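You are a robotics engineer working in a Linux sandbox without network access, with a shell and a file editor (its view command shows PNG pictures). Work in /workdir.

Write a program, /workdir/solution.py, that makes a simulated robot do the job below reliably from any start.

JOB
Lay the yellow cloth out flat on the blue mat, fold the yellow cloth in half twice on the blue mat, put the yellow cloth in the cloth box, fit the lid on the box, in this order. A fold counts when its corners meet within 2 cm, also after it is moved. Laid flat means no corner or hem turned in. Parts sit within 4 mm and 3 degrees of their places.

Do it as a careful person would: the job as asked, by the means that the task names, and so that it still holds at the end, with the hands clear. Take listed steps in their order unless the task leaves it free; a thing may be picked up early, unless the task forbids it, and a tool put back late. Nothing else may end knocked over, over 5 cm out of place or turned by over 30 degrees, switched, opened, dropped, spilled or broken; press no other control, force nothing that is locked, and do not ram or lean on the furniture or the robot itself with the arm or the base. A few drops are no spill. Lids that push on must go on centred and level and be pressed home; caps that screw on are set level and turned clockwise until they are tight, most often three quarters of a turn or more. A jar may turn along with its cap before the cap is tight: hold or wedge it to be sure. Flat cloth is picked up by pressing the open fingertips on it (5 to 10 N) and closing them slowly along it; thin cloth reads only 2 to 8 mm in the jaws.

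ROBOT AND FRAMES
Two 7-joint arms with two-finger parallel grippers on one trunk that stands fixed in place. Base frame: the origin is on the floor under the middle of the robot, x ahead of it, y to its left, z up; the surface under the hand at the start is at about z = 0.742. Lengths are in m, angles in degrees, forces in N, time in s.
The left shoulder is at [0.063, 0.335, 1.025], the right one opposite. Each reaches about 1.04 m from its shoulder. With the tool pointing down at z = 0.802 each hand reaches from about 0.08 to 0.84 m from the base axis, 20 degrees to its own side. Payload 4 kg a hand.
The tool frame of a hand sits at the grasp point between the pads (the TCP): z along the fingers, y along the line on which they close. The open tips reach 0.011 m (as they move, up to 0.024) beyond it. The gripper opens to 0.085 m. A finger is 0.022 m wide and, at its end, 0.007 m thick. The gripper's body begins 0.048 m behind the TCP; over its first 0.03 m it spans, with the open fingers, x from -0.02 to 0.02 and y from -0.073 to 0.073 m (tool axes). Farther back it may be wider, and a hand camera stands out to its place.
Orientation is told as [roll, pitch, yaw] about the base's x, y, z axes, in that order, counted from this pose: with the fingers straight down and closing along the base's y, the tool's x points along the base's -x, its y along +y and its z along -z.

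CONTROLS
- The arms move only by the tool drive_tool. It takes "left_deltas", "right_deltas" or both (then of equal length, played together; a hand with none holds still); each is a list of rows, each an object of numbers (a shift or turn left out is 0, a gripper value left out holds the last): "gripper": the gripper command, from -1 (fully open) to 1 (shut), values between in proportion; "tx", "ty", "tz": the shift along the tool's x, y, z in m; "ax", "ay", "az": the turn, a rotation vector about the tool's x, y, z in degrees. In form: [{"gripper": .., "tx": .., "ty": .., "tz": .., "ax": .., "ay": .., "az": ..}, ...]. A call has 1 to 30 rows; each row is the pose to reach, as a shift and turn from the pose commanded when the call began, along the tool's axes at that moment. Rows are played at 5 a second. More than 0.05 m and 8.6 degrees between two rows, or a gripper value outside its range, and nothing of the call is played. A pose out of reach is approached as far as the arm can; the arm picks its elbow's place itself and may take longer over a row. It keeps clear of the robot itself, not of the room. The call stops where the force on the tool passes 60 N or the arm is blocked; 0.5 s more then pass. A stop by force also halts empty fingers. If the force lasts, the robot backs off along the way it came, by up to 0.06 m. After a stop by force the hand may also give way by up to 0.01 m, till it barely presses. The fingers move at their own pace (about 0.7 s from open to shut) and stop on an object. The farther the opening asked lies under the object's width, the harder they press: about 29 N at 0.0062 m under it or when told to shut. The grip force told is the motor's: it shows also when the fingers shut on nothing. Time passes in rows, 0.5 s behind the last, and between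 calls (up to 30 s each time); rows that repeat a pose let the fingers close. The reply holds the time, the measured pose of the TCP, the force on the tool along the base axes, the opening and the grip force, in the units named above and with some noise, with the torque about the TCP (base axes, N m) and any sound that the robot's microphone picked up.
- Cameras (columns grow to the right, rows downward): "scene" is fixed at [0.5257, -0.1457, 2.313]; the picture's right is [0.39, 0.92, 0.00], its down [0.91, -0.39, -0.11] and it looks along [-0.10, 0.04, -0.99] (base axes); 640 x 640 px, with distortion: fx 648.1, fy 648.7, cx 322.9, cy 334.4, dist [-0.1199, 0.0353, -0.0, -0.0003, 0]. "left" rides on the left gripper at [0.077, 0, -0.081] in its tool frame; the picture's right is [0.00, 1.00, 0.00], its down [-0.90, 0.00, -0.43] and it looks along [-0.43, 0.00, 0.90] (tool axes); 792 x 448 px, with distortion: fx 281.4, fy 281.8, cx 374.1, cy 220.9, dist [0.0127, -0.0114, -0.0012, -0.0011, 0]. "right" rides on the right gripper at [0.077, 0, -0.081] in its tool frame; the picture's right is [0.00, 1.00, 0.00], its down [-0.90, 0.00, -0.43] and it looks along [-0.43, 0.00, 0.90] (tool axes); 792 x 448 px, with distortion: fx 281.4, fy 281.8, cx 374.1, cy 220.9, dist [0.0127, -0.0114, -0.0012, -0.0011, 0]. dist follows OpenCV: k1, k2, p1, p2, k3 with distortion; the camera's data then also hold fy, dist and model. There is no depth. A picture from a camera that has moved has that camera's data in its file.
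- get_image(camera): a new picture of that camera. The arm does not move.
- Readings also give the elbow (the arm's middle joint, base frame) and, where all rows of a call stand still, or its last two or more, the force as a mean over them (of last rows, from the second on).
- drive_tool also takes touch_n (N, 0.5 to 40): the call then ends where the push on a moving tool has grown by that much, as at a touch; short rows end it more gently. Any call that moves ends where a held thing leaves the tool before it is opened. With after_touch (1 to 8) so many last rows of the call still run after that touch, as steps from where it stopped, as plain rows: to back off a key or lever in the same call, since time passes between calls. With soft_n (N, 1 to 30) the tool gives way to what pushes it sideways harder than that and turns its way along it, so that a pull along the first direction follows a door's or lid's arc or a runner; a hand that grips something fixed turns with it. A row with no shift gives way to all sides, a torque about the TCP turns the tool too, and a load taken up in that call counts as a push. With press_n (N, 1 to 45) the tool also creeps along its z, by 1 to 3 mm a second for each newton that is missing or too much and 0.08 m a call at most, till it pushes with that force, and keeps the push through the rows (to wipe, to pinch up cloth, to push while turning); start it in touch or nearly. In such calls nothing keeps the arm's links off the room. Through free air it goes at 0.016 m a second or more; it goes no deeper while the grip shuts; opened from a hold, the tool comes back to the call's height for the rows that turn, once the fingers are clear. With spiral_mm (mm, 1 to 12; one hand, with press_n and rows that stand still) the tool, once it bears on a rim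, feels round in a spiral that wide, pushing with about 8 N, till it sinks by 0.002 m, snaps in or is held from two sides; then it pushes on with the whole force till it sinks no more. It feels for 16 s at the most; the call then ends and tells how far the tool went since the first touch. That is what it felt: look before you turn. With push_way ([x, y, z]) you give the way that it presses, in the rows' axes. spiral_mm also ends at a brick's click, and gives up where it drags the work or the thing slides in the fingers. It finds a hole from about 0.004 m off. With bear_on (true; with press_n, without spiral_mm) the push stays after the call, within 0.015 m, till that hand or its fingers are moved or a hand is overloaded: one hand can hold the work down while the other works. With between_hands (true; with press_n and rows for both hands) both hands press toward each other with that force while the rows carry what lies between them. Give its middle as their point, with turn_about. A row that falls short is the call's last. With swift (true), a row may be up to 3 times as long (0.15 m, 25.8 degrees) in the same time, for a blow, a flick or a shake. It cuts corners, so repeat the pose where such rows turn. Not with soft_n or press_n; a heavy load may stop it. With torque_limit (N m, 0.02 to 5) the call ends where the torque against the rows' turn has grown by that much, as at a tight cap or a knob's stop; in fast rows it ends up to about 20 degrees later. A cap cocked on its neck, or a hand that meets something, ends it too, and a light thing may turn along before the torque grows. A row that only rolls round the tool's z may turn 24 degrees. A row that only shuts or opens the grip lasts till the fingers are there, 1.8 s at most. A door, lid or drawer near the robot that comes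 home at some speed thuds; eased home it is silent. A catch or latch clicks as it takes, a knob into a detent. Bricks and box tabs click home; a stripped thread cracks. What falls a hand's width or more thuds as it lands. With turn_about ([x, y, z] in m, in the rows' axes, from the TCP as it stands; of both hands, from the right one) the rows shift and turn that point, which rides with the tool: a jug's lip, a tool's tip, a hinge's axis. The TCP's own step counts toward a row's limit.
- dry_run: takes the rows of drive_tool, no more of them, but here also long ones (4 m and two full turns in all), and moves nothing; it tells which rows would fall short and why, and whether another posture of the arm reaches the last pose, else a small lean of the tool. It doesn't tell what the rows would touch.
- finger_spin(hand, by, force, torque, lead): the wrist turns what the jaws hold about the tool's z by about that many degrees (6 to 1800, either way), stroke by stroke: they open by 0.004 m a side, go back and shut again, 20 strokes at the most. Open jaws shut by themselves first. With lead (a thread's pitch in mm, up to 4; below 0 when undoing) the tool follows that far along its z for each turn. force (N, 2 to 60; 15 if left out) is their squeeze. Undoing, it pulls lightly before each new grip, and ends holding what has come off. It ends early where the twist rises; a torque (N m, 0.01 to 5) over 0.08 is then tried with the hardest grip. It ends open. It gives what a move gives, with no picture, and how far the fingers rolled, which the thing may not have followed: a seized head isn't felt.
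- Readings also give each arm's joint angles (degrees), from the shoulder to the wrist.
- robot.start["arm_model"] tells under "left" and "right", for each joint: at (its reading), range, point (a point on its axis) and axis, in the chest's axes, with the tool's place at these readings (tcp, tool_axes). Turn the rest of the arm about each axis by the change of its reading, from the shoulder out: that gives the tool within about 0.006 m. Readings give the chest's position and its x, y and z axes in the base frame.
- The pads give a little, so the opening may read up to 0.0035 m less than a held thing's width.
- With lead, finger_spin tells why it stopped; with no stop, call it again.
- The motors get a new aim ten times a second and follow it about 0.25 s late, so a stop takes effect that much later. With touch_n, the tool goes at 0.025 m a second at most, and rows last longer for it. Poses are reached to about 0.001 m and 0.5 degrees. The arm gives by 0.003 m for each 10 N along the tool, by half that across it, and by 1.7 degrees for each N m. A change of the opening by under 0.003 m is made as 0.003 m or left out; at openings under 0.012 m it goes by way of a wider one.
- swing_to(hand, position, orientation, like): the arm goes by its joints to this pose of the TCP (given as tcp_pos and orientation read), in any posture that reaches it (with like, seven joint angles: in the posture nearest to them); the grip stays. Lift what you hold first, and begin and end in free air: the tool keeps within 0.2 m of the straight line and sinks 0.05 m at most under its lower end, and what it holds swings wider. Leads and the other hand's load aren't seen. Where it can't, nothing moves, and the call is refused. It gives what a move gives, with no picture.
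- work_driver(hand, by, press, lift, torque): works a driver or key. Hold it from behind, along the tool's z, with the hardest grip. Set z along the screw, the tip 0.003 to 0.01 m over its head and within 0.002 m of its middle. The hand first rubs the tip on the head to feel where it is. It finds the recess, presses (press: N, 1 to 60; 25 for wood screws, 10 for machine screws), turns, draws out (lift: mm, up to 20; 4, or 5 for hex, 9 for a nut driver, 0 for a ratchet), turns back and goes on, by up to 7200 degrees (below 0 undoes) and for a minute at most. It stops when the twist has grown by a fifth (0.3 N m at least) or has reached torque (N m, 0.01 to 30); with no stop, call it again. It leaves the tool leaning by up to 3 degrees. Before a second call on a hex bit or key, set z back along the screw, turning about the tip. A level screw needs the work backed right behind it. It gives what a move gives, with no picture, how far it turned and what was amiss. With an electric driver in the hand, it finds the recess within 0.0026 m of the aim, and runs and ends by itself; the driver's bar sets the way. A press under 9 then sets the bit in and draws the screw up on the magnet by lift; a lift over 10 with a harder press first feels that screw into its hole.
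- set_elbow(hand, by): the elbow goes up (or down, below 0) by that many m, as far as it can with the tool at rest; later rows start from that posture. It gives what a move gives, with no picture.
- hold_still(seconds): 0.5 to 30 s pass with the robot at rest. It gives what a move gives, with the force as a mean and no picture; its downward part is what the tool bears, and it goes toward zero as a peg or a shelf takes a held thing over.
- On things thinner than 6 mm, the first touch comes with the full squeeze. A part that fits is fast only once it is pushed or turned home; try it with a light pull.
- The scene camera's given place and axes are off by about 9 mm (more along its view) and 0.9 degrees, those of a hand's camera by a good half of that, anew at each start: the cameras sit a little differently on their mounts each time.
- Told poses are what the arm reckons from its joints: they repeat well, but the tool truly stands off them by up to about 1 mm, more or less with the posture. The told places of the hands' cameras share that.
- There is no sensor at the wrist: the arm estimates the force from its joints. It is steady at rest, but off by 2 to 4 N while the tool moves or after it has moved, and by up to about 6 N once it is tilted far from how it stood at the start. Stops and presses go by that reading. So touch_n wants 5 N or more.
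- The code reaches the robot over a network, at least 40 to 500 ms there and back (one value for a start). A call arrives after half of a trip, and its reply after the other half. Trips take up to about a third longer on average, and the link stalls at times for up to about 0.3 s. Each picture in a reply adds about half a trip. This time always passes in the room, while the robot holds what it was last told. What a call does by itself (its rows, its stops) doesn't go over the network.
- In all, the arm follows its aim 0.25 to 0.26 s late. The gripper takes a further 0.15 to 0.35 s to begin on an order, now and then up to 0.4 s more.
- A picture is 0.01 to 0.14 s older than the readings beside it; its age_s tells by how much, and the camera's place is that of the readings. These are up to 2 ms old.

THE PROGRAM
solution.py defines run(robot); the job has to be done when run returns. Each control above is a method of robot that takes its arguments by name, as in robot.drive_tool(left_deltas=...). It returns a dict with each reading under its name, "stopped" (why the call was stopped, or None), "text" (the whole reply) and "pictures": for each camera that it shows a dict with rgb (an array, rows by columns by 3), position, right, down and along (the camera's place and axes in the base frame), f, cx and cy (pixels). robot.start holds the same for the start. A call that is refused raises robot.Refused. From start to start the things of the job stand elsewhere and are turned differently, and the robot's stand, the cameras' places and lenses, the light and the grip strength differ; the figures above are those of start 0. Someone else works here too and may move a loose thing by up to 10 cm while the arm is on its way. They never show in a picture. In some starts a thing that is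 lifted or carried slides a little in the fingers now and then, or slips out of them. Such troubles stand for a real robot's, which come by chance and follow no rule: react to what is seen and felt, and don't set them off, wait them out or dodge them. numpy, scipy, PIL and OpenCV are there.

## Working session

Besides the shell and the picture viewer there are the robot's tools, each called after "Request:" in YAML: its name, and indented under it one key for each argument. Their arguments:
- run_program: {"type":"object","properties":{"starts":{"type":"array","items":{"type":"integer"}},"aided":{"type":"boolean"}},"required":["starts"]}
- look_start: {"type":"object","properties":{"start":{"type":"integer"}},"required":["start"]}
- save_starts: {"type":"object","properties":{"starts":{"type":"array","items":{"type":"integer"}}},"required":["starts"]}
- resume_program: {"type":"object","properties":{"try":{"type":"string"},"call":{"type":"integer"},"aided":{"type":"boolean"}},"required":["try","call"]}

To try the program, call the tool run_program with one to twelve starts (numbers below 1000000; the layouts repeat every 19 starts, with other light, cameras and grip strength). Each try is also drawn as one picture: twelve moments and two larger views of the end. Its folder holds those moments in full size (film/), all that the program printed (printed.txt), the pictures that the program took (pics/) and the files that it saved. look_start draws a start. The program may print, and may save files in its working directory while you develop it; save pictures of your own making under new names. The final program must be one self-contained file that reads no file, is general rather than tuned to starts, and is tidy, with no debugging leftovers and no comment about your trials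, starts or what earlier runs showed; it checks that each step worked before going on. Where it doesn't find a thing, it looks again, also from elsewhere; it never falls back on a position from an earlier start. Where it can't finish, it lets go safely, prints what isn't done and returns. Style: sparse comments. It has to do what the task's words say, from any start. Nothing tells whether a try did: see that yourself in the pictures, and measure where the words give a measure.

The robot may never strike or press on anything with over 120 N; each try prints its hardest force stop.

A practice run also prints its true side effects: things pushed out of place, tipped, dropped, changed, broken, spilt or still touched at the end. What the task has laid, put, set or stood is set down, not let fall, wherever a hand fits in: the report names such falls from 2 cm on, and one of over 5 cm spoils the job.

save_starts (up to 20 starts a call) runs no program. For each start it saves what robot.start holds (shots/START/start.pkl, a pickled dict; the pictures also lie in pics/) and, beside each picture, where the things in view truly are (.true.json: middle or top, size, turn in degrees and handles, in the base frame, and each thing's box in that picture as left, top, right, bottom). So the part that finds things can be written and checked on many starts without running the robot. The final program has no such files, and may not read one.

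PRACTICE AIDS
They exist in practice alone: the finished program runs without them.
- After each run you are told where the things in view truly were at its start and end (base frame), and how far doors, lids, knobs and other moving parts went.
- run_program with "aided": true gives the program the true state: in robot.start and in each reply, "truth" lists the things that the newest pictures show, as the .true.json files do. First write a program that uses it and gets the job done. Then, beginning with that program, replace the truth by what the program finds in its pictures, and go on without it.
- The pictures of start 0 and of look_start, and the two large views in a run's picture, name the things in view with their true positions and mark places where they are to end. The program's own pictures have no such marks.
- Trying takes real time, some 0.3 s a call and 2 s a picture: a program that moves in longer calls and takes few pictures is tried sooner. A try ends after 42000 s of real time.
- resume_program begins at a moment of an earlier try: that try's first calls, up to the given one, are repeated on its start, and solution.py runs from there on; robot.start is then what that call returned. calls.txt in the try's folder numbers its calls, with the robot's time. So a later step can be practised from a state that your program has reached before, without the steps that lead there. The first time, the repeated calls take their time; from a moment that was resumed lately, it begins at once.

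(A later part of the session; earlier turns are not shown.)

View /tmp/a.png

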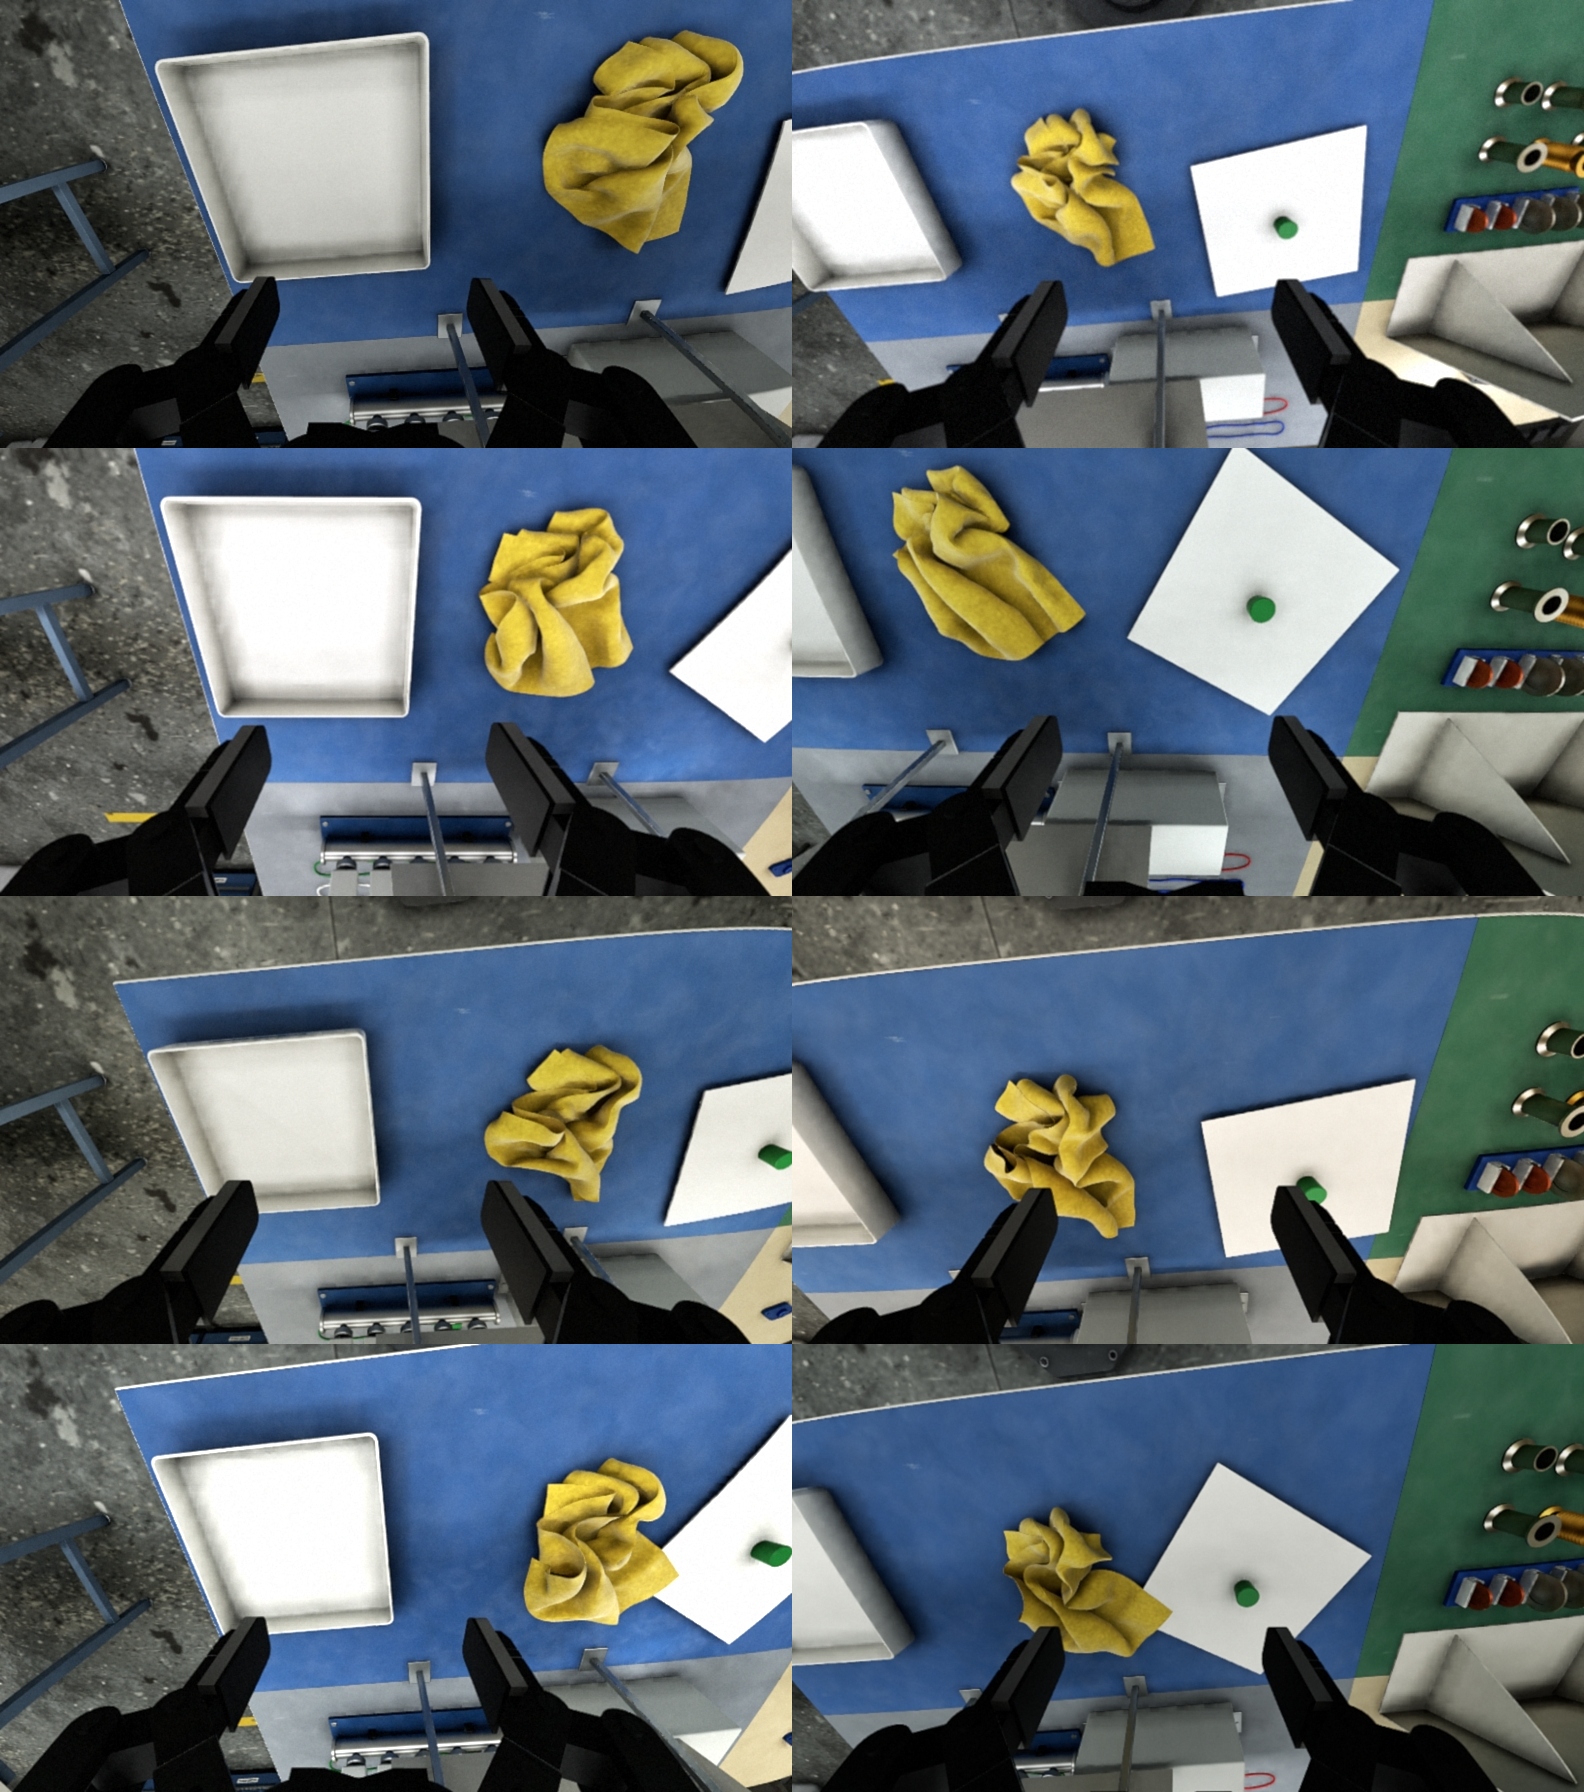

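```bash
mkdir -p /workdir/dev; cd /workdir; cat > dev/geo.py <<'E'
import numpy as np, cv2, pickle, json
def load(i): return pickle.load(open(f'/workdir/shots/{i}/start.pkl','rb'))
def truth(i,c='scene'): return json.load(open(f'/workdir/shots/{i}/pics/000_{c}.true.json'))['things']
def K(p): return np.array([[p['f'],0,p['cx']],[0,p['fy'],p['cy']],[0,0,1]])
def Rm(p): return np.array([p['right'],p['down'],p['along']])
def proj(p,X):
    X=np.asarray(X,float); c=(X-np.array(p['position']))@Rm(p).T
    x=c[...,0]/c[...,2]; y=c[...,1]/c[...,2]; k1,k2,p1,p2,k3=p['dist']; r2=x*x+y*y
    g=1+k1*r2+k2*r2*r2+k3*r2**3
    return np.stack([p['f']*(x*g+2*p1*x*y+p2*(r2+2*x*x))+p['cx'],p['fy']*(y*g+p1*(r2+2*y*y)+2*p2*x*y)+p['cy']],-1)
def ray(p,uv):
    u=cv2.undistortPointsIter(np.array(uv,float).reshape(-1,1,2),K(p),np.array(p['dist'],float),None,None,(3,50,1e-9)).reshape(-1,2)
    return np.c_[u,np.ones(len(u))]@Rm(p)
def matframe(i):
    m=[t for t in truth(i) if t['name']=='blue mat'][0]
    a=np.radians(m['yaw']+180); R=np.array([[np.cos(a),-np.sin(a),0],[np.sin(a),np.cos(a),0],[0,0,1]])
    return np.array(m['top']),R
def tri(rs):
    A=np.zeros((3,3));b=np.zeros(3)
    for o,d in rs:
        d=d/np.linalg.norm(d);M=np.eye(3)-np.outer(d,d);A+=M;b+=M@o
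    return np.linalg.solve(A,b)
E
cat > /tmp/s.py <<'E'
import sys; sys.path.insert(0,'/workdir/dev')
from geo import *
def T(obs):
    rs=[]
    for i,uv in obs:
        p=load(i)['pictures']['scene']; o,R=matframe(i)
        rs.append(((p['position']-o)@R, ray(p,[uv])[0]@R))
    return tri(rs).round(3)
print('sign top right(-y)',T([(1,(138,464)),(2,(164,492)),(3,(72,358)),(4,(146,178)),(5,(310,491)),(6,(359,439)),(7,(293,465)),(11,(108,411)),(12,(202,487)),(16,(121,356)),(17,(199,487))]))
print('sign top left',T([(1,(417,459)),(2,(434,449)),(3,(262,432)),(5,(493,310)),(7,(474,331)),(11,(373,452)),(12,(450,423)),(16,(371,447)),(17,(458,422)),(15,(486,280))]))
print('sign bot right',T([(1,(161,507)),(2,(198,531)),(3,(94,402)),(5,(339,534)),(6,(387,487)),(7,(320,503)),(11,(128,466)),(12,(227,535)),(16,(137,424)),(17,(222,532))]))
def Tb(obs):
    return tri([(load(i)['pictures']['scene']['position'], ray(load(i)['pictures']['scene'],[uv])[0]) for i,uv in obs]).round(3)
print('plate front right',Tb([(1,(146,198)),(3,(166,212)),(4,(407,120)),(13,(381,118)),(16,(170,88)),(8,(230,560))][:5]))
for i in range(19):
    o,R=matframe(i); t=truth(i)
    c=[a for a in t if a['name']=='yellow cloth'][0]; l=[a for a in t if a['name']=='box lid'][0]; b=[a for a in t if a['name']=='cloth box'][0]
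    ya=np.degrees(np.arctan2(R[1,0],R[0,0])); ly=(l['yaw']-ya+45)%90-45
    lc=(np.array(l['centre'])-o)@R; h=.127*(abs(np.cos(np.radians(ly)))+abs(np.sin(np.radians(ly))))
    bc=(np.array(b['top'])-o)@R
    print(i,'mat',o[:2],round(ya),'cloth',((np.array(c['centre'])-o)@R)[:2].round(3),'box',bc[:2].round(3),'lid',lc[:2].round(3),round(ly),'gap',round(lc[1]-h-(bc[1]+.125),3))
E
python3 /tmp/s.py
```

```text
sign top right(-y) [ 0.195 -0.234  0.376]
sign top left [0.195 0.176 0.356]
sign bot right [ 0.265 -0.236  0.206]
plate front right [ 0.167 -0.46   0.764]
0 mat [ 0.453 -0.121] -2 cloth [ 0.003 -0.082] box [-0.045 -0.345] lid [0.019 0.38 ] 14 gap 0.446
1 mat [ 0.556 -0.048] 6 cloth [-0.052  0.019] box [-0.049 -0.345] lid [0.051 0.335] 7 gap 0.414
2 mat [ 0.538 -0.014] -1 cloth [-0.065 -0.05 ] box [-0.045 -0.345] lid [-0.02   0.314] -29 gap 0.361
3 mat [ 0.593 -0.047] -7 cloth [-0.036 -0.001] box [-0.046 -0.344] lid [0.075 0.35 ] -9 gap 0.424
4 mat [ 0.572 -0.089] -3 cloth [-0.077 -0.021] box [-0.045 -0.345] lid [-0.011  0.344] -4 gap 0.428
5 mat [0.526 0.081] 7 cloth [ 0.053 -0.058] box [-0.047 -0.344] lid [-0.008  0.338] 27 gap 0.386
6 mat [0.567 0.136] 7 cloth [-0.021 -0.027] box [-0.049 -0.345] lid [0.036 0.328] -38 gap 0.369
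7 mat [ 0.456 -0.074] 3 cloth [-0.055 -0.017] box [-0.044 -0.344] lid [0.067 0.335] -41 gap 0.375
8 mat [0.446 0.025] 3 cloth [-0.07  -0.029] box [-0.045 -0.345] lid [0.001 0.346] -17 gap 0.408
9 mat [0.644 0.049] 5 cloth [-0.022  0.051] box [-0.047 -0.344] lid [0.058 0.376] 7 gap 0.454
10 mat [ 0.461 -0.048] 4 cloth [-0.003  0.056] box [-0.049 -0.343] lid [-0.032  0.361] -39 gap 0.401
11 mat [ 0.531 -0.002] 2 cloth [ 0.008 -0.017] box [-0.045 -0.345] lid [-0.051  0.429] -18 gap 0.489
12 mat [0.575 0.044] -2 cloth [ 0.062 -0.029] box [-0.049 -0.344] lid [0.047 0.302] -16 gap 0.364
13 mat [ 0.552 -0.031] -4 cloth [-0.007 -0.073] box [-0.048 -0.344] lid [0.032 0.302] -20 gap 0.358
14 mat [ 0.543 -0.043] 1 cloth [ 0.014 -0.029] box [-0.045 -0.344] lid [0.04  0.365] -32 gap 0.41
15 mat [0.592 0.09 ] 6 cloth [-0.002  0.06 ] box [-0.046 -0.344] lid [0.029 0.307] -35 gap 0.349
16 mat [0.609 0.085] 3 cloth [-0.027 -0.02 ] box [-0.045 -0.344] lid [0.013 0.31 ] -40 gap 0.35
17 mat [ 0.529 -0.013] 4 cloth [-0.027 -0.04 ] box [-0.048 -0.344] lid [0.015 0.358] 7 gap 0.436
18 mat [0.596 0.051] 3 cloth [-0.008  0.043] box [-0.045 -0.345] lid [-0.024  0.37 ] -32 gap 0.415
```

```bash
cd /workdir; cat > dev/lib0.py <<'E'
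import time
import numpy as np, cv2
from scipy.spatial.transform import Rotation as Rot
R0=np.diag([-1.,1.,-1.])
def ori(roll=0,pitch=0,yaw=0): return Rot.from_euler('xyz',[roll,pitch,yaw],degrees=True).as_matrix()@R0
def gcmd(w): return float(np.clip(1-2*w/0.085,-1,1))
def rz(a):
    a=np.radians(a); return np.array([[np.cos(a),-np.sin(a),0],[np.sin(a),np.cos(a),0],[0,0,1]])
class Bot:
    def __init__(s,robot):
        s.r=robot; s.last=robot.start; s.cmd={}; s.truth={}; s.note(robot.start); s.n=0
        for h in('left','right'): s.sync(h)
        s.w={h:robot.start[h+'_grip_width'] for h in('left','right')}
    def note(s,rep):
        if 'left_tcp_pos' in rep: s.last=rep
        for t in rep.get('truth',[]) or []:
            s.truth[t['name']+('' if 'top' not in t or t['name']=='blue mat' else ' top')]=t
    def pos(s,h): return np.array(s.last[h+'_tcp_pos'],float)
    def R(s,h): return ori(*s.last[h+'_orientation'])
    def sync(s,h): s.cmd[h]=(s.pos(h),s.R(h))
    def rows(s,h,poses):
        p0,R=s.cmd[h]; out=[]
        for p,Q,w in poses:
            t=R.T@(np.asarray(p)-p0); a=Rot.from_matrix(R.T@Q).as_rotvec(degrees=True)
            row=dict(zip(('tx','ty','tz','ax','ay','az'),map(float,[*t,*a])))
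            if w is not None: row['gripper']=gcmd(w); s.w[h]=w
            out.append(row)
        return out
    def play(s,paths,**kw):
        n=max(len(v) for v in paths.values())
        paths={h:v+[v[-1]]*(n-len(v)) for h,v in paths.items()}
        for i in range(0,n,30):
            t=time.time()
            rep=s.r.drive_tool(**{h+'_deltas':s.rows(h,v[i:i+30]) for h,v in paths.items()},**kw)
            s.note(rep); s.n+=1
            for h,v in paths.items():
                e=v[i:i+30][-1]
                s.cmd[h]=(np.array(e[0],float),e[1])
                err=np.linalg.norm(s.pos(h)-e[0])
                print(f'  [{s.n}] t={rep["clock"]:.1f} rt={time.time()-t:.1f} {h} pos',s.pos(h).round(4),'err %.4f'%err,'ori',rep[h+'_orientation'],'F',rep[h+'_force'],'w',rep[h+'_grip_width'],rep[h+'_grasp_force'],rep['stopped'],list(rep.get('pictures',{})))
                if rep['stopped'] or 'press_n' in kw or 'touch_n' in kw or err>0.006: s.sync(h)
            if rep['stopped']: return rep
        return rep
    def line(s,a,b,step=0.04,turn=8.0,n=None):
        rv=Rot.from_matrix(b[1]@a[1].T).as_rotvec()
        if n is None: n=max(1,int(np.ceil(max(np.linalg.norm(np.asarray(b[0])-a[0])/step,np.degrees(np.linalg.norm(rv))/turn))))
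        return [(a[0]+(np.asarray(b[0])-a[0])*k/n,Rot.from_rotvec(rv*k/n).as_matrix()@a[1],b[2] if len(b)>2 else None) for k in range(1,n+1)]
    def go(s,step=0.04,opts={},**hands):
        hands={h:(v if isinstance(v,list) else [v]) for h,v in hands.items()}
        m=max(len(v) for v in hands.values()); paths={h:[] for h in hands}; cur={h:s.cmd[h] for h in hands}
        for k in range(m):
            tg={}
            for h,v in hands.items():
                e=v[min(k,len(v)-1)]
                tg[h]=(np.array(e[0],float) if e[0] is not None else cur[h][0],e[1] if len(e)>1 and e[1] is not None else cur[h][1],e[2] if len(e)>2 else None)
            n=max(len(s.line(cur[h],tg[h],step)) for h in hands)
            for h in hands: paths[h]+=s.line(cur[h],tg[h],n=n); cur[h]=tg[h]
        return s.play(paths,**opts)
    def look(s,c):
        t=time.time(); rep=s.r.get_image(camera=c); s.note(rep); s.n+=1
        print(f'  [{s.n}] look',c,'rt=%.1f'%(time.time()-t))
        return rep['pictures'][c]
    def cloth(s):
        c=s.truth['yellow cloth']; print('CLOTH',{k:v for k,v in c.items() if k not in('box','name','corners')}); return c
    def frame(s):
        m=s.truth['blue mat']; s.o=np.array(m['top']); s.yaw=(m['yaw']+360)%360-180; s.M=rz(s.yaw)
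    def W(s,x,y,z): return s.o+s.M@np.array([x,y,z])
    def pinch(s,h,p,yaw,w=0.04,f=7):
        R=ori(0,0,yaw)
        s.go(**{h:[([p[0],p[1],max(s.cmd[h][0][2],0.9)],R,w),([p[0],p[1],0.742+0.045],R,w)]})
        s.go(step=0.004,opts=dict(touch_n=6),**{h:([p[0],p[1],0.742+0.005],R)})
        c=s.cmd[h]
        s.play({h:[(c[0],c[1],ww) for ww in [w,w]+list(np.linspace(w,0,10))+[0,0]]},press_n=f)
E
cat > dev/e1.py <<'E'
def run(robot):
    b=Bot(robot); b.frame(); c=b.cloth()
    k=np.array(c['own_corners'][3]); d=np.array(c['centre'])-k; d[2]=0; d/=np.linalg.norm(d)
    p=k+d*0.03
    yaw=(np.degrees(np.arctan2(d[1],d[0]))+90)%180-90
    print('yaw',yaw)
    b.go(right=(b.W(-0.1,-0.42,0.3),ori(0,0,0)))
    b.pinch('left',p,yaw)
    print(b.last['text'])
    b.look('left')
    b.go(left=(b.cmd['left'][0]+[0,0,0.05],),step=0.02)
    b.look('left'); b.cloth()
    b.go(left=[(b.W(0,0.05,0.3),),(b.W(-0.05,0.05,0.55),)],right=(b.W(-0.05,-0.33,0.3),ori(60,0,0)))
    b.look('scene'); b.look('right'); b.look('left'); b.cloth()
    b.go(left=[(b.W(-0.05,-0.1,0.5),),(b.W(-0.05,-0.1,0.45),),(b.W(-0.05,0.05,0.2),),(b.W(-0.05,0.2,0.04),)],right=(b.W(-0.1,-0.45,0.35),ori(0,0,0)),step=0.03)
    b.look('scene'); b.look('right'); b.cloth()
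E
cat dev/lib0.py dev/e1.py > solution.py
```

```text
(no output)
```

Request:
run_program:
  starts: [1]
  aided: true

```text
start 1: the program ran to its end; ended at 30 s after 14 calls; force stops 0; side effects: viewport cloth is still touched; picture: runs/002_start1/film.png
truly, at the start (base frame, m): yellow cloth middle [0.502, -0.035, 0.761], its own corners [[0.467, -0.006, 0.743], [0.407, -0.074, 0.745], [0.493, -0.112, 0.743], [0.623, 0.081, 0.743]], 27% lying open; blue mat top [0.556, -0.048, 0.742], turned -174.0 degrees; cloth box top [0.543, -0.396, 0.746], turned -84.0 degrees; box lid middle [0.572, 0.291, 0.761], turned 13.0 degrees; cloth box middle [0.543, -0.396, 0.764], turned -84.0 degrees
truly, at the end (base frame, m): yellow cloth middle [0.509, -0.027, 0.932], its own corners [[0.52, 0.0, 0.866], [0.46, -0.114, 0.743], [0.533, 0.006, 0.814], [0.533, 0.02, 1.148]], 15% lying open; cloth box top [0.543, -0.396, 0.746], turned -84.0 degrees; box lid middle [0.572, 0.291, 0.761], turned 13.0 degrees; cloth box middle [0.543, -0.396, 0.764], turned -84.0 degrees
n row 9 (left hand): the force on the tool changed by as much as was asked; the commanded pose now lies on the row's line, as far along as the tool got []
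  [4] t=18.6 rt=42.5 left pos [0.6023 0.0592 0.7688] err 0.0035 ori [-0.2, -0.1, 43.7] F [-0.5, 1.0, 7.8] w 0.0065 9.6 None []
clock: 18.6
left_tcp_pos: [0.6023, 0.0592, 0.7688]
left_orientation: [-0.2, -0.1, 43.7]
left_force: [-0.5, 1.0, 7.8]
left_mean force: [-0.79, 0.82, 7.09]
left_wrist_torque: [-0.13, 0.04, 0.02]
left_grip_width: 0.0065
left_grasp_force: 9.6
left_joint angles: [22.1, 56.5, -9.0, 69.1, 9.2, 54.8, 104.0]
left_elbow: [0.3871, 0.203, 1.2581]
right_tcp_pos: [0.5003, -0.4769, 1.0424]
right_orientation: [0.0, 0.0, 0.0]
right_force: [0.3, 0.9, -1.9]
right_mean force: [0.3, 0.8, -1.81]
right_wrist_torque: [0.02, 0.1, 0.03]
right_grip_width: 0.0853
right_grasp_force: 0.1
right_joint angles: [-58.1, 46.8, -86.4, 78.3, 46.9, 95.4, 159.1]
right_elbow: [0.21, -0.5928, 1.3182]
left joints allow a turn about the tool's z of: [100.0, -320.0]
chest position: [0.0, 0.0002, 1.0249]
chest axes: [[1.0, 0.0, 0.0002], [0.0, 1.0, 0.0], [-0.0002, 0.0, 1.0]]
  [5] look left rt=3.1
  [6] t=21.3 rt=8.9 left pos [0.6008 0.0604 0.8148] err 0.0044 ori [0.0, 0.0, 43.7] F [-0.3, 1.3, 0.8] w 0.0015 30.5 None []
  [7] look left rt=2.3
CLOTH {'centre': [0.504, -0.033, 0.764], 'top_z': 0.811, 'own_corners': [[0.467, -0.006, 0.743], [0.407, -0.074, 0.745], [0.486, -0.111, 0.743], [0.613, 0.089, 0.789]], 'lies_open': 0.26}
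  [8] t=25.4 rt=14.7 left pos [5.2440e-01 2.0000e-04 1.1676e+00] err 0.1266 ori [-0.2, 0.1, 43.7] F [-0.6, 0.0, 0.4] w 0.0015 30.9 None []
  [8] t=25.4 rt=14.7 right pos [ 0.5406 -0.3826  1.0427] err 0.0014 ori [60.1, -0.2, 0.1] F [1.5, -0.1, 0.3] w 0.0853 0.0 None []
  [9] look scene rt=2.5
  [10] look right rt=3.4
  [11] look left rt=3.2
CLOTH {'centre': [0.51, -0.02, 0.928], 'top_z': 1.149, 'own_corners': [[0.519, 0.007, 0.862], [0.46, -0.114, 0.743], [0.532, 0.013, 0.81], [0.534, 0.029, 1.144]], 'lies_open': 0.15}
  [12] t=28.4 rt=5.3 left pos [ 0.5228 -0.0086  1.1714] err 0.4205 ori [-1.3, -0.4, 43.7] F [-1.8, 0.5, 1.0] w 0.0015 30.9 None []
  [12] t=28.4 rt=5.3 right pos [ 0.5366 -0.3979  1.0486] err 0.1211 ori [52.6, 0.2, 0.0] F [1.2, -0.7, 0.2] w 0.0853 0.1 None []
  [13] look scene rt=2.2
  [14] look right rt=3.2
CLOTH {'centre': [0.508, -0.027, 0.932], 'top_z': 1.153, 'own_corners': [[0.516, -0.001, 0.866], [0.46, -0.114, 0.743], [0.53, 0.006, 0.814], [0.533, 0.02, 1.148]], 'lies_open': 0.14}
```

```bash
cd /workdir; ls -R runs/002_start1 | head -50; cat runs/002_start1/calls.txt | cut -c1-300; head -20 runs/002_start1/printed.txt
```

```text
runs/002_start1:
calls.txt
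film
film.png
pics
printed.txt
solution.py

runs/002_start1/film:
00_0s.png
01_6s.png
02_6s.png
03_19s.png
04_19s.png
05_25s.png
06_25s.png
07_26s.png
08_26s.png
09_29s.png
10_29s.png
11_30s.png

runs/002_start1/pics:
000_left.json
000_left.png
000_right.json
000_right.png
000_scene.json
000_scene.png
007_left.json
007_left.png
009_left.json
009_left.png
012_scene.json
012_scene.png
013_right.json
013_right.png
014_left.json
014_left.png
016_scene.json
016_scene.png
017_right.json
017_right.png
1 1.8 s drive_tool
2 5.7 s drive_tool
3 8.3 s drive_tool
4 18.6 s drive_tool
5 19.1 s get_image
6 21.3 s drive_tool
7 21.7 s get_image
8 25.4 s drive_tool
9 25.8 s get_image
10 26.4 s get_image
11 26.9 s get_image
12 28.4 s drive_tool
13 28.8 s get_image
14 29.4 s get_image
CLOTH {'centre': [0.502, -0.035, 0.761], 'top_z': 0.81, 'own_corners': [[0.467, -0.006, 0.743], [0.407, -0.074, 0.745], [0.493, -0.112, 0.743], [0.623, 0.081, 0.743]], 'lies_open': 0.27}
yaw 43.79140756797315
  [1] t=1.8 rt=1.3 right pos [ 0.5005 -0.4767  1.0424] err 0.0007 ori [0.1, 0.0, 0.0] F [-1.1, 0.8, -2.3] w 0.0853 0.1 None []
  [2] t=5.7 rt=2.5 left pos [0.601  0.0602 0.7869] err 0.0004 ori [0.0, 0.2, 43.8] F [-1.1, 0.9, 1.1] w 0.04 0.1 None []
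  [3] t=8.3 rt=5.3 left pos [0.6012 0.0598 0.7655] err 0.0185 ori [0.0, 0.2, 43.8] F [-0.8, 0.6, 2.7] w 0.04 0.1 stopped in row 9 (left hand): the force on the tool changed by as much as was asked; the commanded pose now lies on the row's line, as far along as the tool got []
  [4] t=18.6 rt=42.5 left pos [0.6023 0.0592 0.7688] err 0.0035 ori [-0.2, -0.1, 43.7] F [-0.5, 1.0, 7.8] w 0.0065 9.6 None []
clock: 18.6
left_tcp_pos: [0.6023, 0.0592, 0.7688]
left_orientation: [-0.2, -0.1, 43.7]
left_force: [-0.5, 1.0, 7.8]
left_mean force: [-0.79, 0.82, 7.09]
left_wrist_torque: [-0.13, 0.04, 0.02]
left_grip_width: 0.0065
left_grasp_force: 9.6
left_joint angles: [22.1, 56.5, -9.0, 69.1, 9.2, 54.8, 104.0]
left_elbow: [0.3871, 0.203, 1.2581]
right_tcp_pos: [0.5003, -0.4769, 1.0424]
right_orientation: [0.0, 0.0, 0.0]
right_force: [0.3, 0.9, -1.9]
right_mean force: [0.3, 0.8, -1.81]
```

View /workdir/runs/002_start1/film.png

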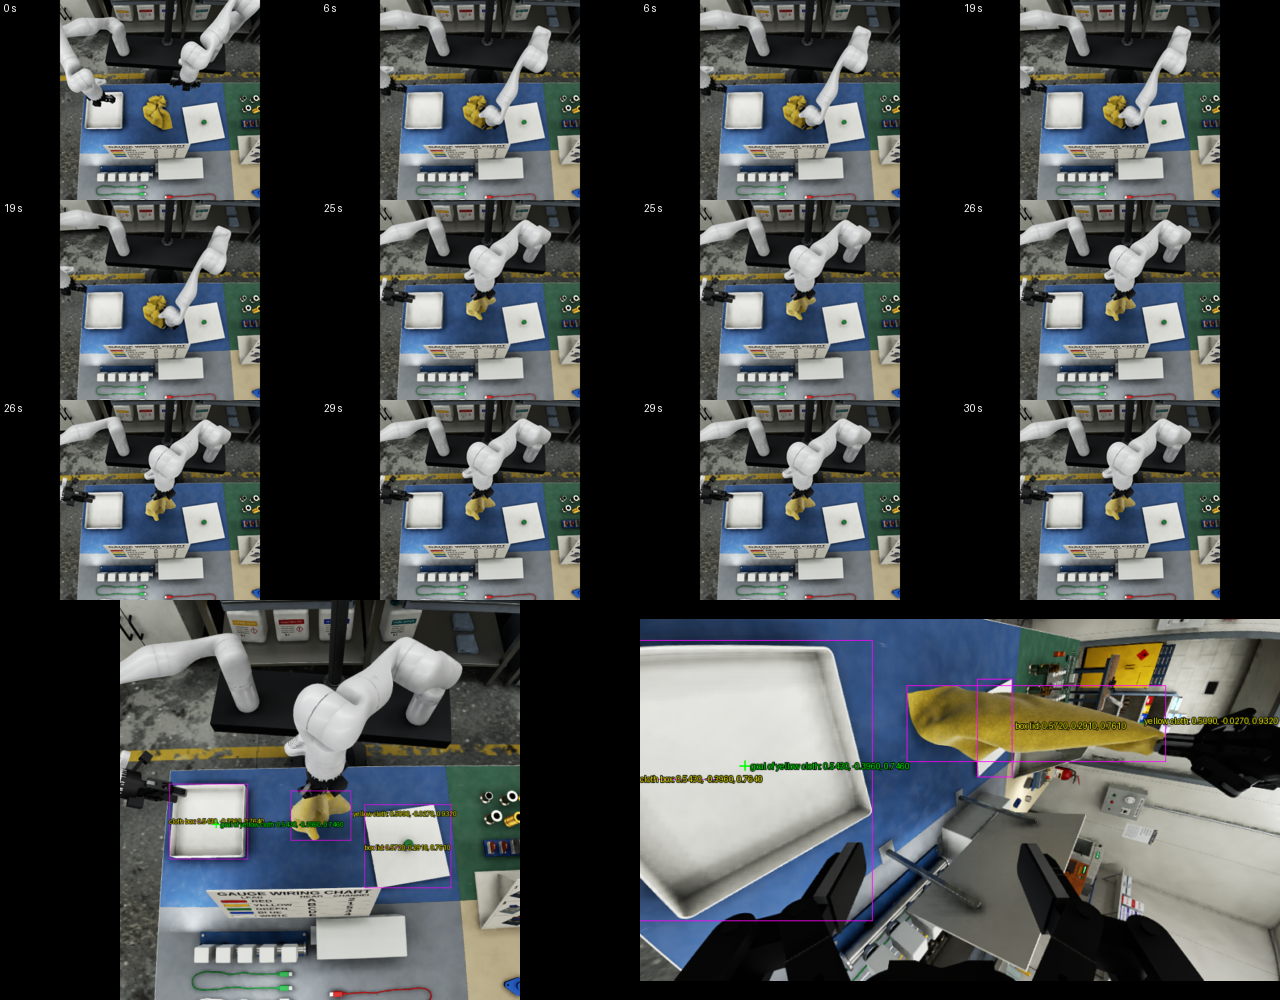

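```bash
cd /workdir; python3 -c "
import cv2, numpy as np
d='runs/002_start1/pics/'
r=lambda n:cv2.imread(d+n+'.png')
cv2.imwrite('/tmp/a.png',np.vstack([np.hstack([r('007_left'),r('009_left')]),np.hstack([r('013_right'),r('014_left')])]))
"
```

```text
(no output)
```

View /tmp/a.png

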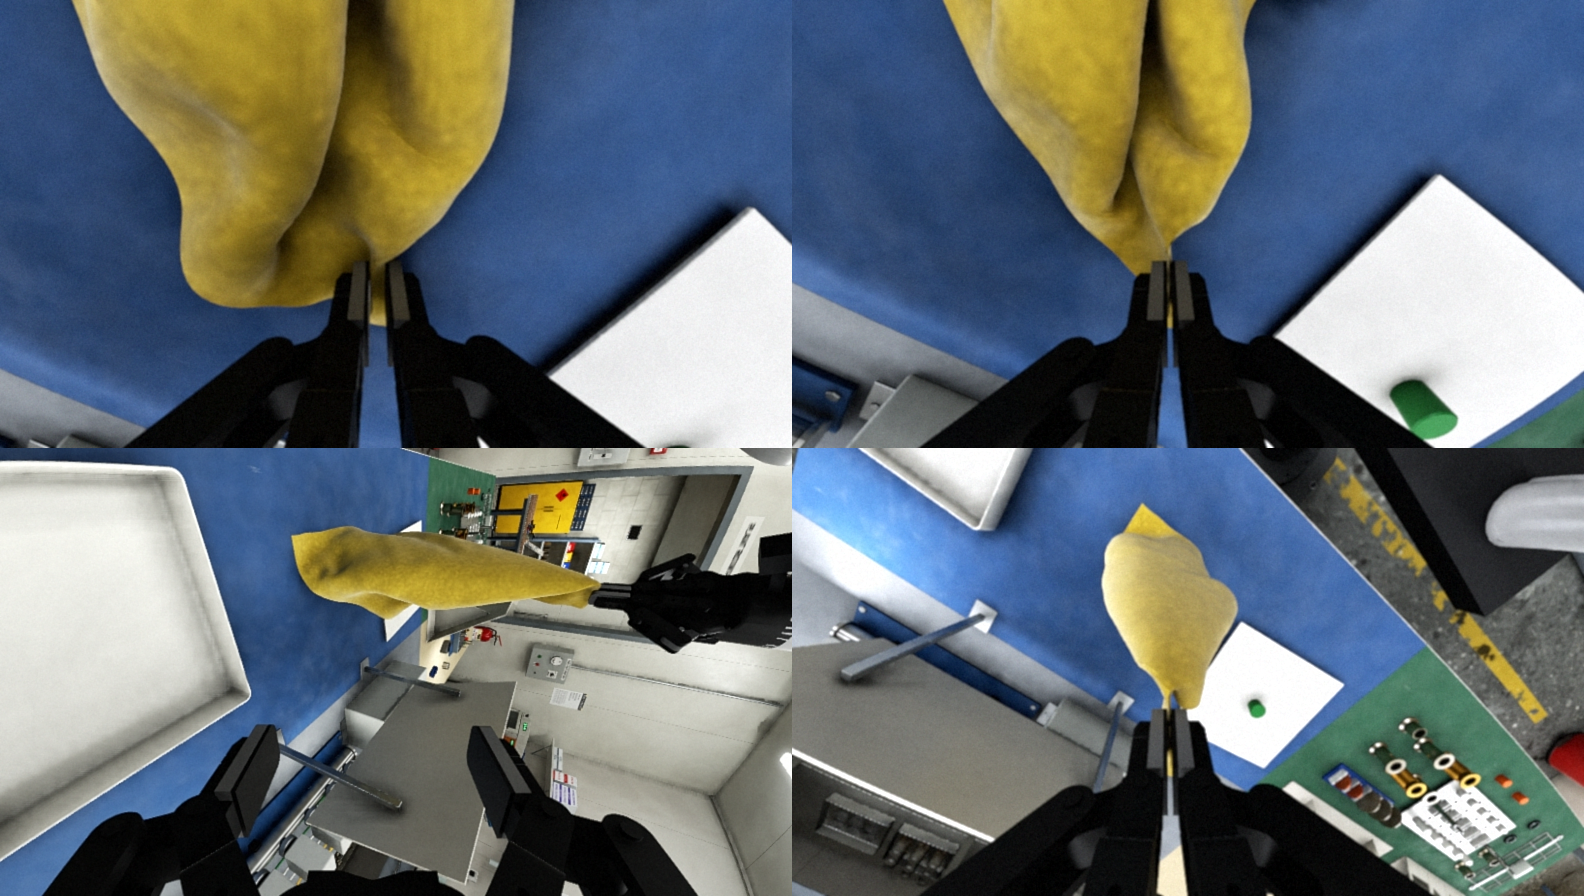

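```bash
cd /workdir; cat >> dev/lib0.py <<'E'
SH={'left':np.array([0.063,0.335,1.025]),'right':np.array([0.063,-0.335,1.025])}
def reach_ok(h,p,R):
    v=np.asarray(p)-0.31*R[:,2]-SH[h]; d=np.linalg.norm(v)
    if d>0.715: return False
    be=np.arccos(np.clip((d*d+0.314**2-0.421**2)/(2*d*0.314),-1,1)); ga=np.arccos(v@R[:,2]/d)
    return np.degrees(ga-be)<100
def lean(h,p,R):
    v=np.asarray(p)-SH[h]; ax=np.cross([0,0,-1],v); ax/=np.linalg.norm(ax)
    for a in range(0,80,3):
        Q=Rot.from_rotvec(ax*np.radians(a)).as_matrix()@R
        if reach_ok(h,p,Q): return Q
    return Q
def pick_yaw(h,ang):
    y=ang%180
    return y if h=='left' else y-180
def pinch2(s,h,p,yaw,w=0.04,f=7):
    R=ori(0,0,yaw); p=np.array([p[0],p[1],0.742])
    s.go(**{h:[(p+[0,0,0.14],lean(h,p+[0,0,0.14],R),w),(p+[0,0,0.034],R,w)]})
    s.go(step=0.005,opts=dict(touch_n=6),**{h:(p+[0,0,0.008],R)})
    c=s.cmd[h]
    s.play({h:[(c[0],c[1],ww) for ww in [w,w*.66,w*.33,0,0]]},press_n=f)
    s.go(step=0.01,**{h:(s.cmd[h][0]+[0,0,0.02],R,0)})
def corner_grasp(s,h,i,inset=0.025,w=0.04):
    c=s.truth['yellow cloth']; K=np.array(c['own_corners']); k=K[i]
    d=np.array(c['centre'])-k; d[2]=0; d/=np.linalg.norm(d)
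    yaw=pick_yaw(h,np.degrees(np.arctan2(d[1],d[0]))+20)-20 if h=='left' else pick_yaw(h,np.degrees(np.arctan2(d[1],d[0]))-20)+20
    print('grasp',h,i,k,yaw)
    pinch2(s,h,k+d*inset,yaw,w)
    return yaw
def home(b):
    b.r.swing_to(hand='left',position=list(b.W(-0.1,0.25,0.3)),orientation=[0,0,20],like=[10,40,0,70,0,70,140]) if abs(b.last['left_joint angles'][6]-140)>100 else None
    rep=b.r.swing_to(hand='right',position=list(b.W(-0.1,-0.25,0.3)),orientation=[0,0,-20],like=[-10,40,0,70,0,70,-140])
    b.note(rep); b.sync('left'); b.sync('right'); print(rep['text'])
E
cat > dev/e2.py <<'E'
def run(robot):
    b=Bot(robot); b.frame(); c=b.cloth(); print(robot.start['left_joint angles'],robot.start['right_joint angles'])
    home(b)
    L=lambda h,x,y,z,yaw,w=None:(b.W(x,y,z),lean(h,b.W(x,y,z),ori(0,0,yaw)),w)
    b.go(right=L('right',-0.12,-0.38,0.3,-40))
    ya=corner_grasp(b,'left',3)
    b.go(left=[L('left',0,0.05,0.3,ya),L('left',-0.08,-0.08,0.52,90)])
    b.look('scene'); b.cloth()
    b.go(left=[L('left',-0.08,-0.12,0.48,90),L('left',-0.08,0.2,0.2,90)],step=0.03)
    b.go(right=L('right',-0.08,-0.12,0.25,-90))
    b.look('scene'); b.look('right'); b.cloth()
    corner_grasp(b,'right',1)
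    b.go(left=L('left',-0.05,0.2,0.33,90),right=L('right',-0.05,-0.19,0.33,-90))
    b.look('scene'); b.look('right'); b.cloth()
    b.go(left=[L('left',0.06,0.2,0.27,90),L('left',-0.17,0.2,0.06,90)],right=[L('right',0.06,-0.19,0.27,-90),L('right',-0.17,-0.19,0.04,-90)],step=0.03)
    b.go(right=[L('right',-0.17,-0.19,0.04,-90,0.04),L('right',-0.17,-0.19,0.15,-90,0.085),L('right',-0.03,-0.1,0.28,0)])
    b.look('scene'); b.look('right'); b.cloth()
    corner_grasp(b,'right',2)
    b.go(left=L('left',-0.05,0.15,0.38,90),right=L('right',-0.05,-0.15,0.38,-90))
    b.look('scene'); b.look('right'); b.cloth()
    b.go(left=[L('left',0.08,0.15,0.33,45),L('left',-0.2,0.15,0.03,45)],right=[L('right',0.08,-0.15,0.33,-45),L('right',-0.2,-0.15,0.03,-45)],step=0.03)
    b.look('scene'); b.cloth()
    b.go(left=[L('left',-0.2,0.15,0.03,45,0.03),L('left',-0.2,0.15,0.03,45,0.03),L('left',-0.2,0.15,0.15,45,0.085),L('left',-0.15,0.15,0.33,0)],right=[L('right',-0.2,-0.15,0.03,-45,0.03),L('right',-0.2,-0.15,0.03,-45,0.03),L('right',-0.2,-0.15,0.15,-45,0.085),L('right',-0.15,-0.15,0.33,0)],step=0.03)
    b.look('scene'); b.look('right'); b.cloth()
E
cat dev/lib0.py dev/e2.py > solution.py
```

```text
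(no output)
```

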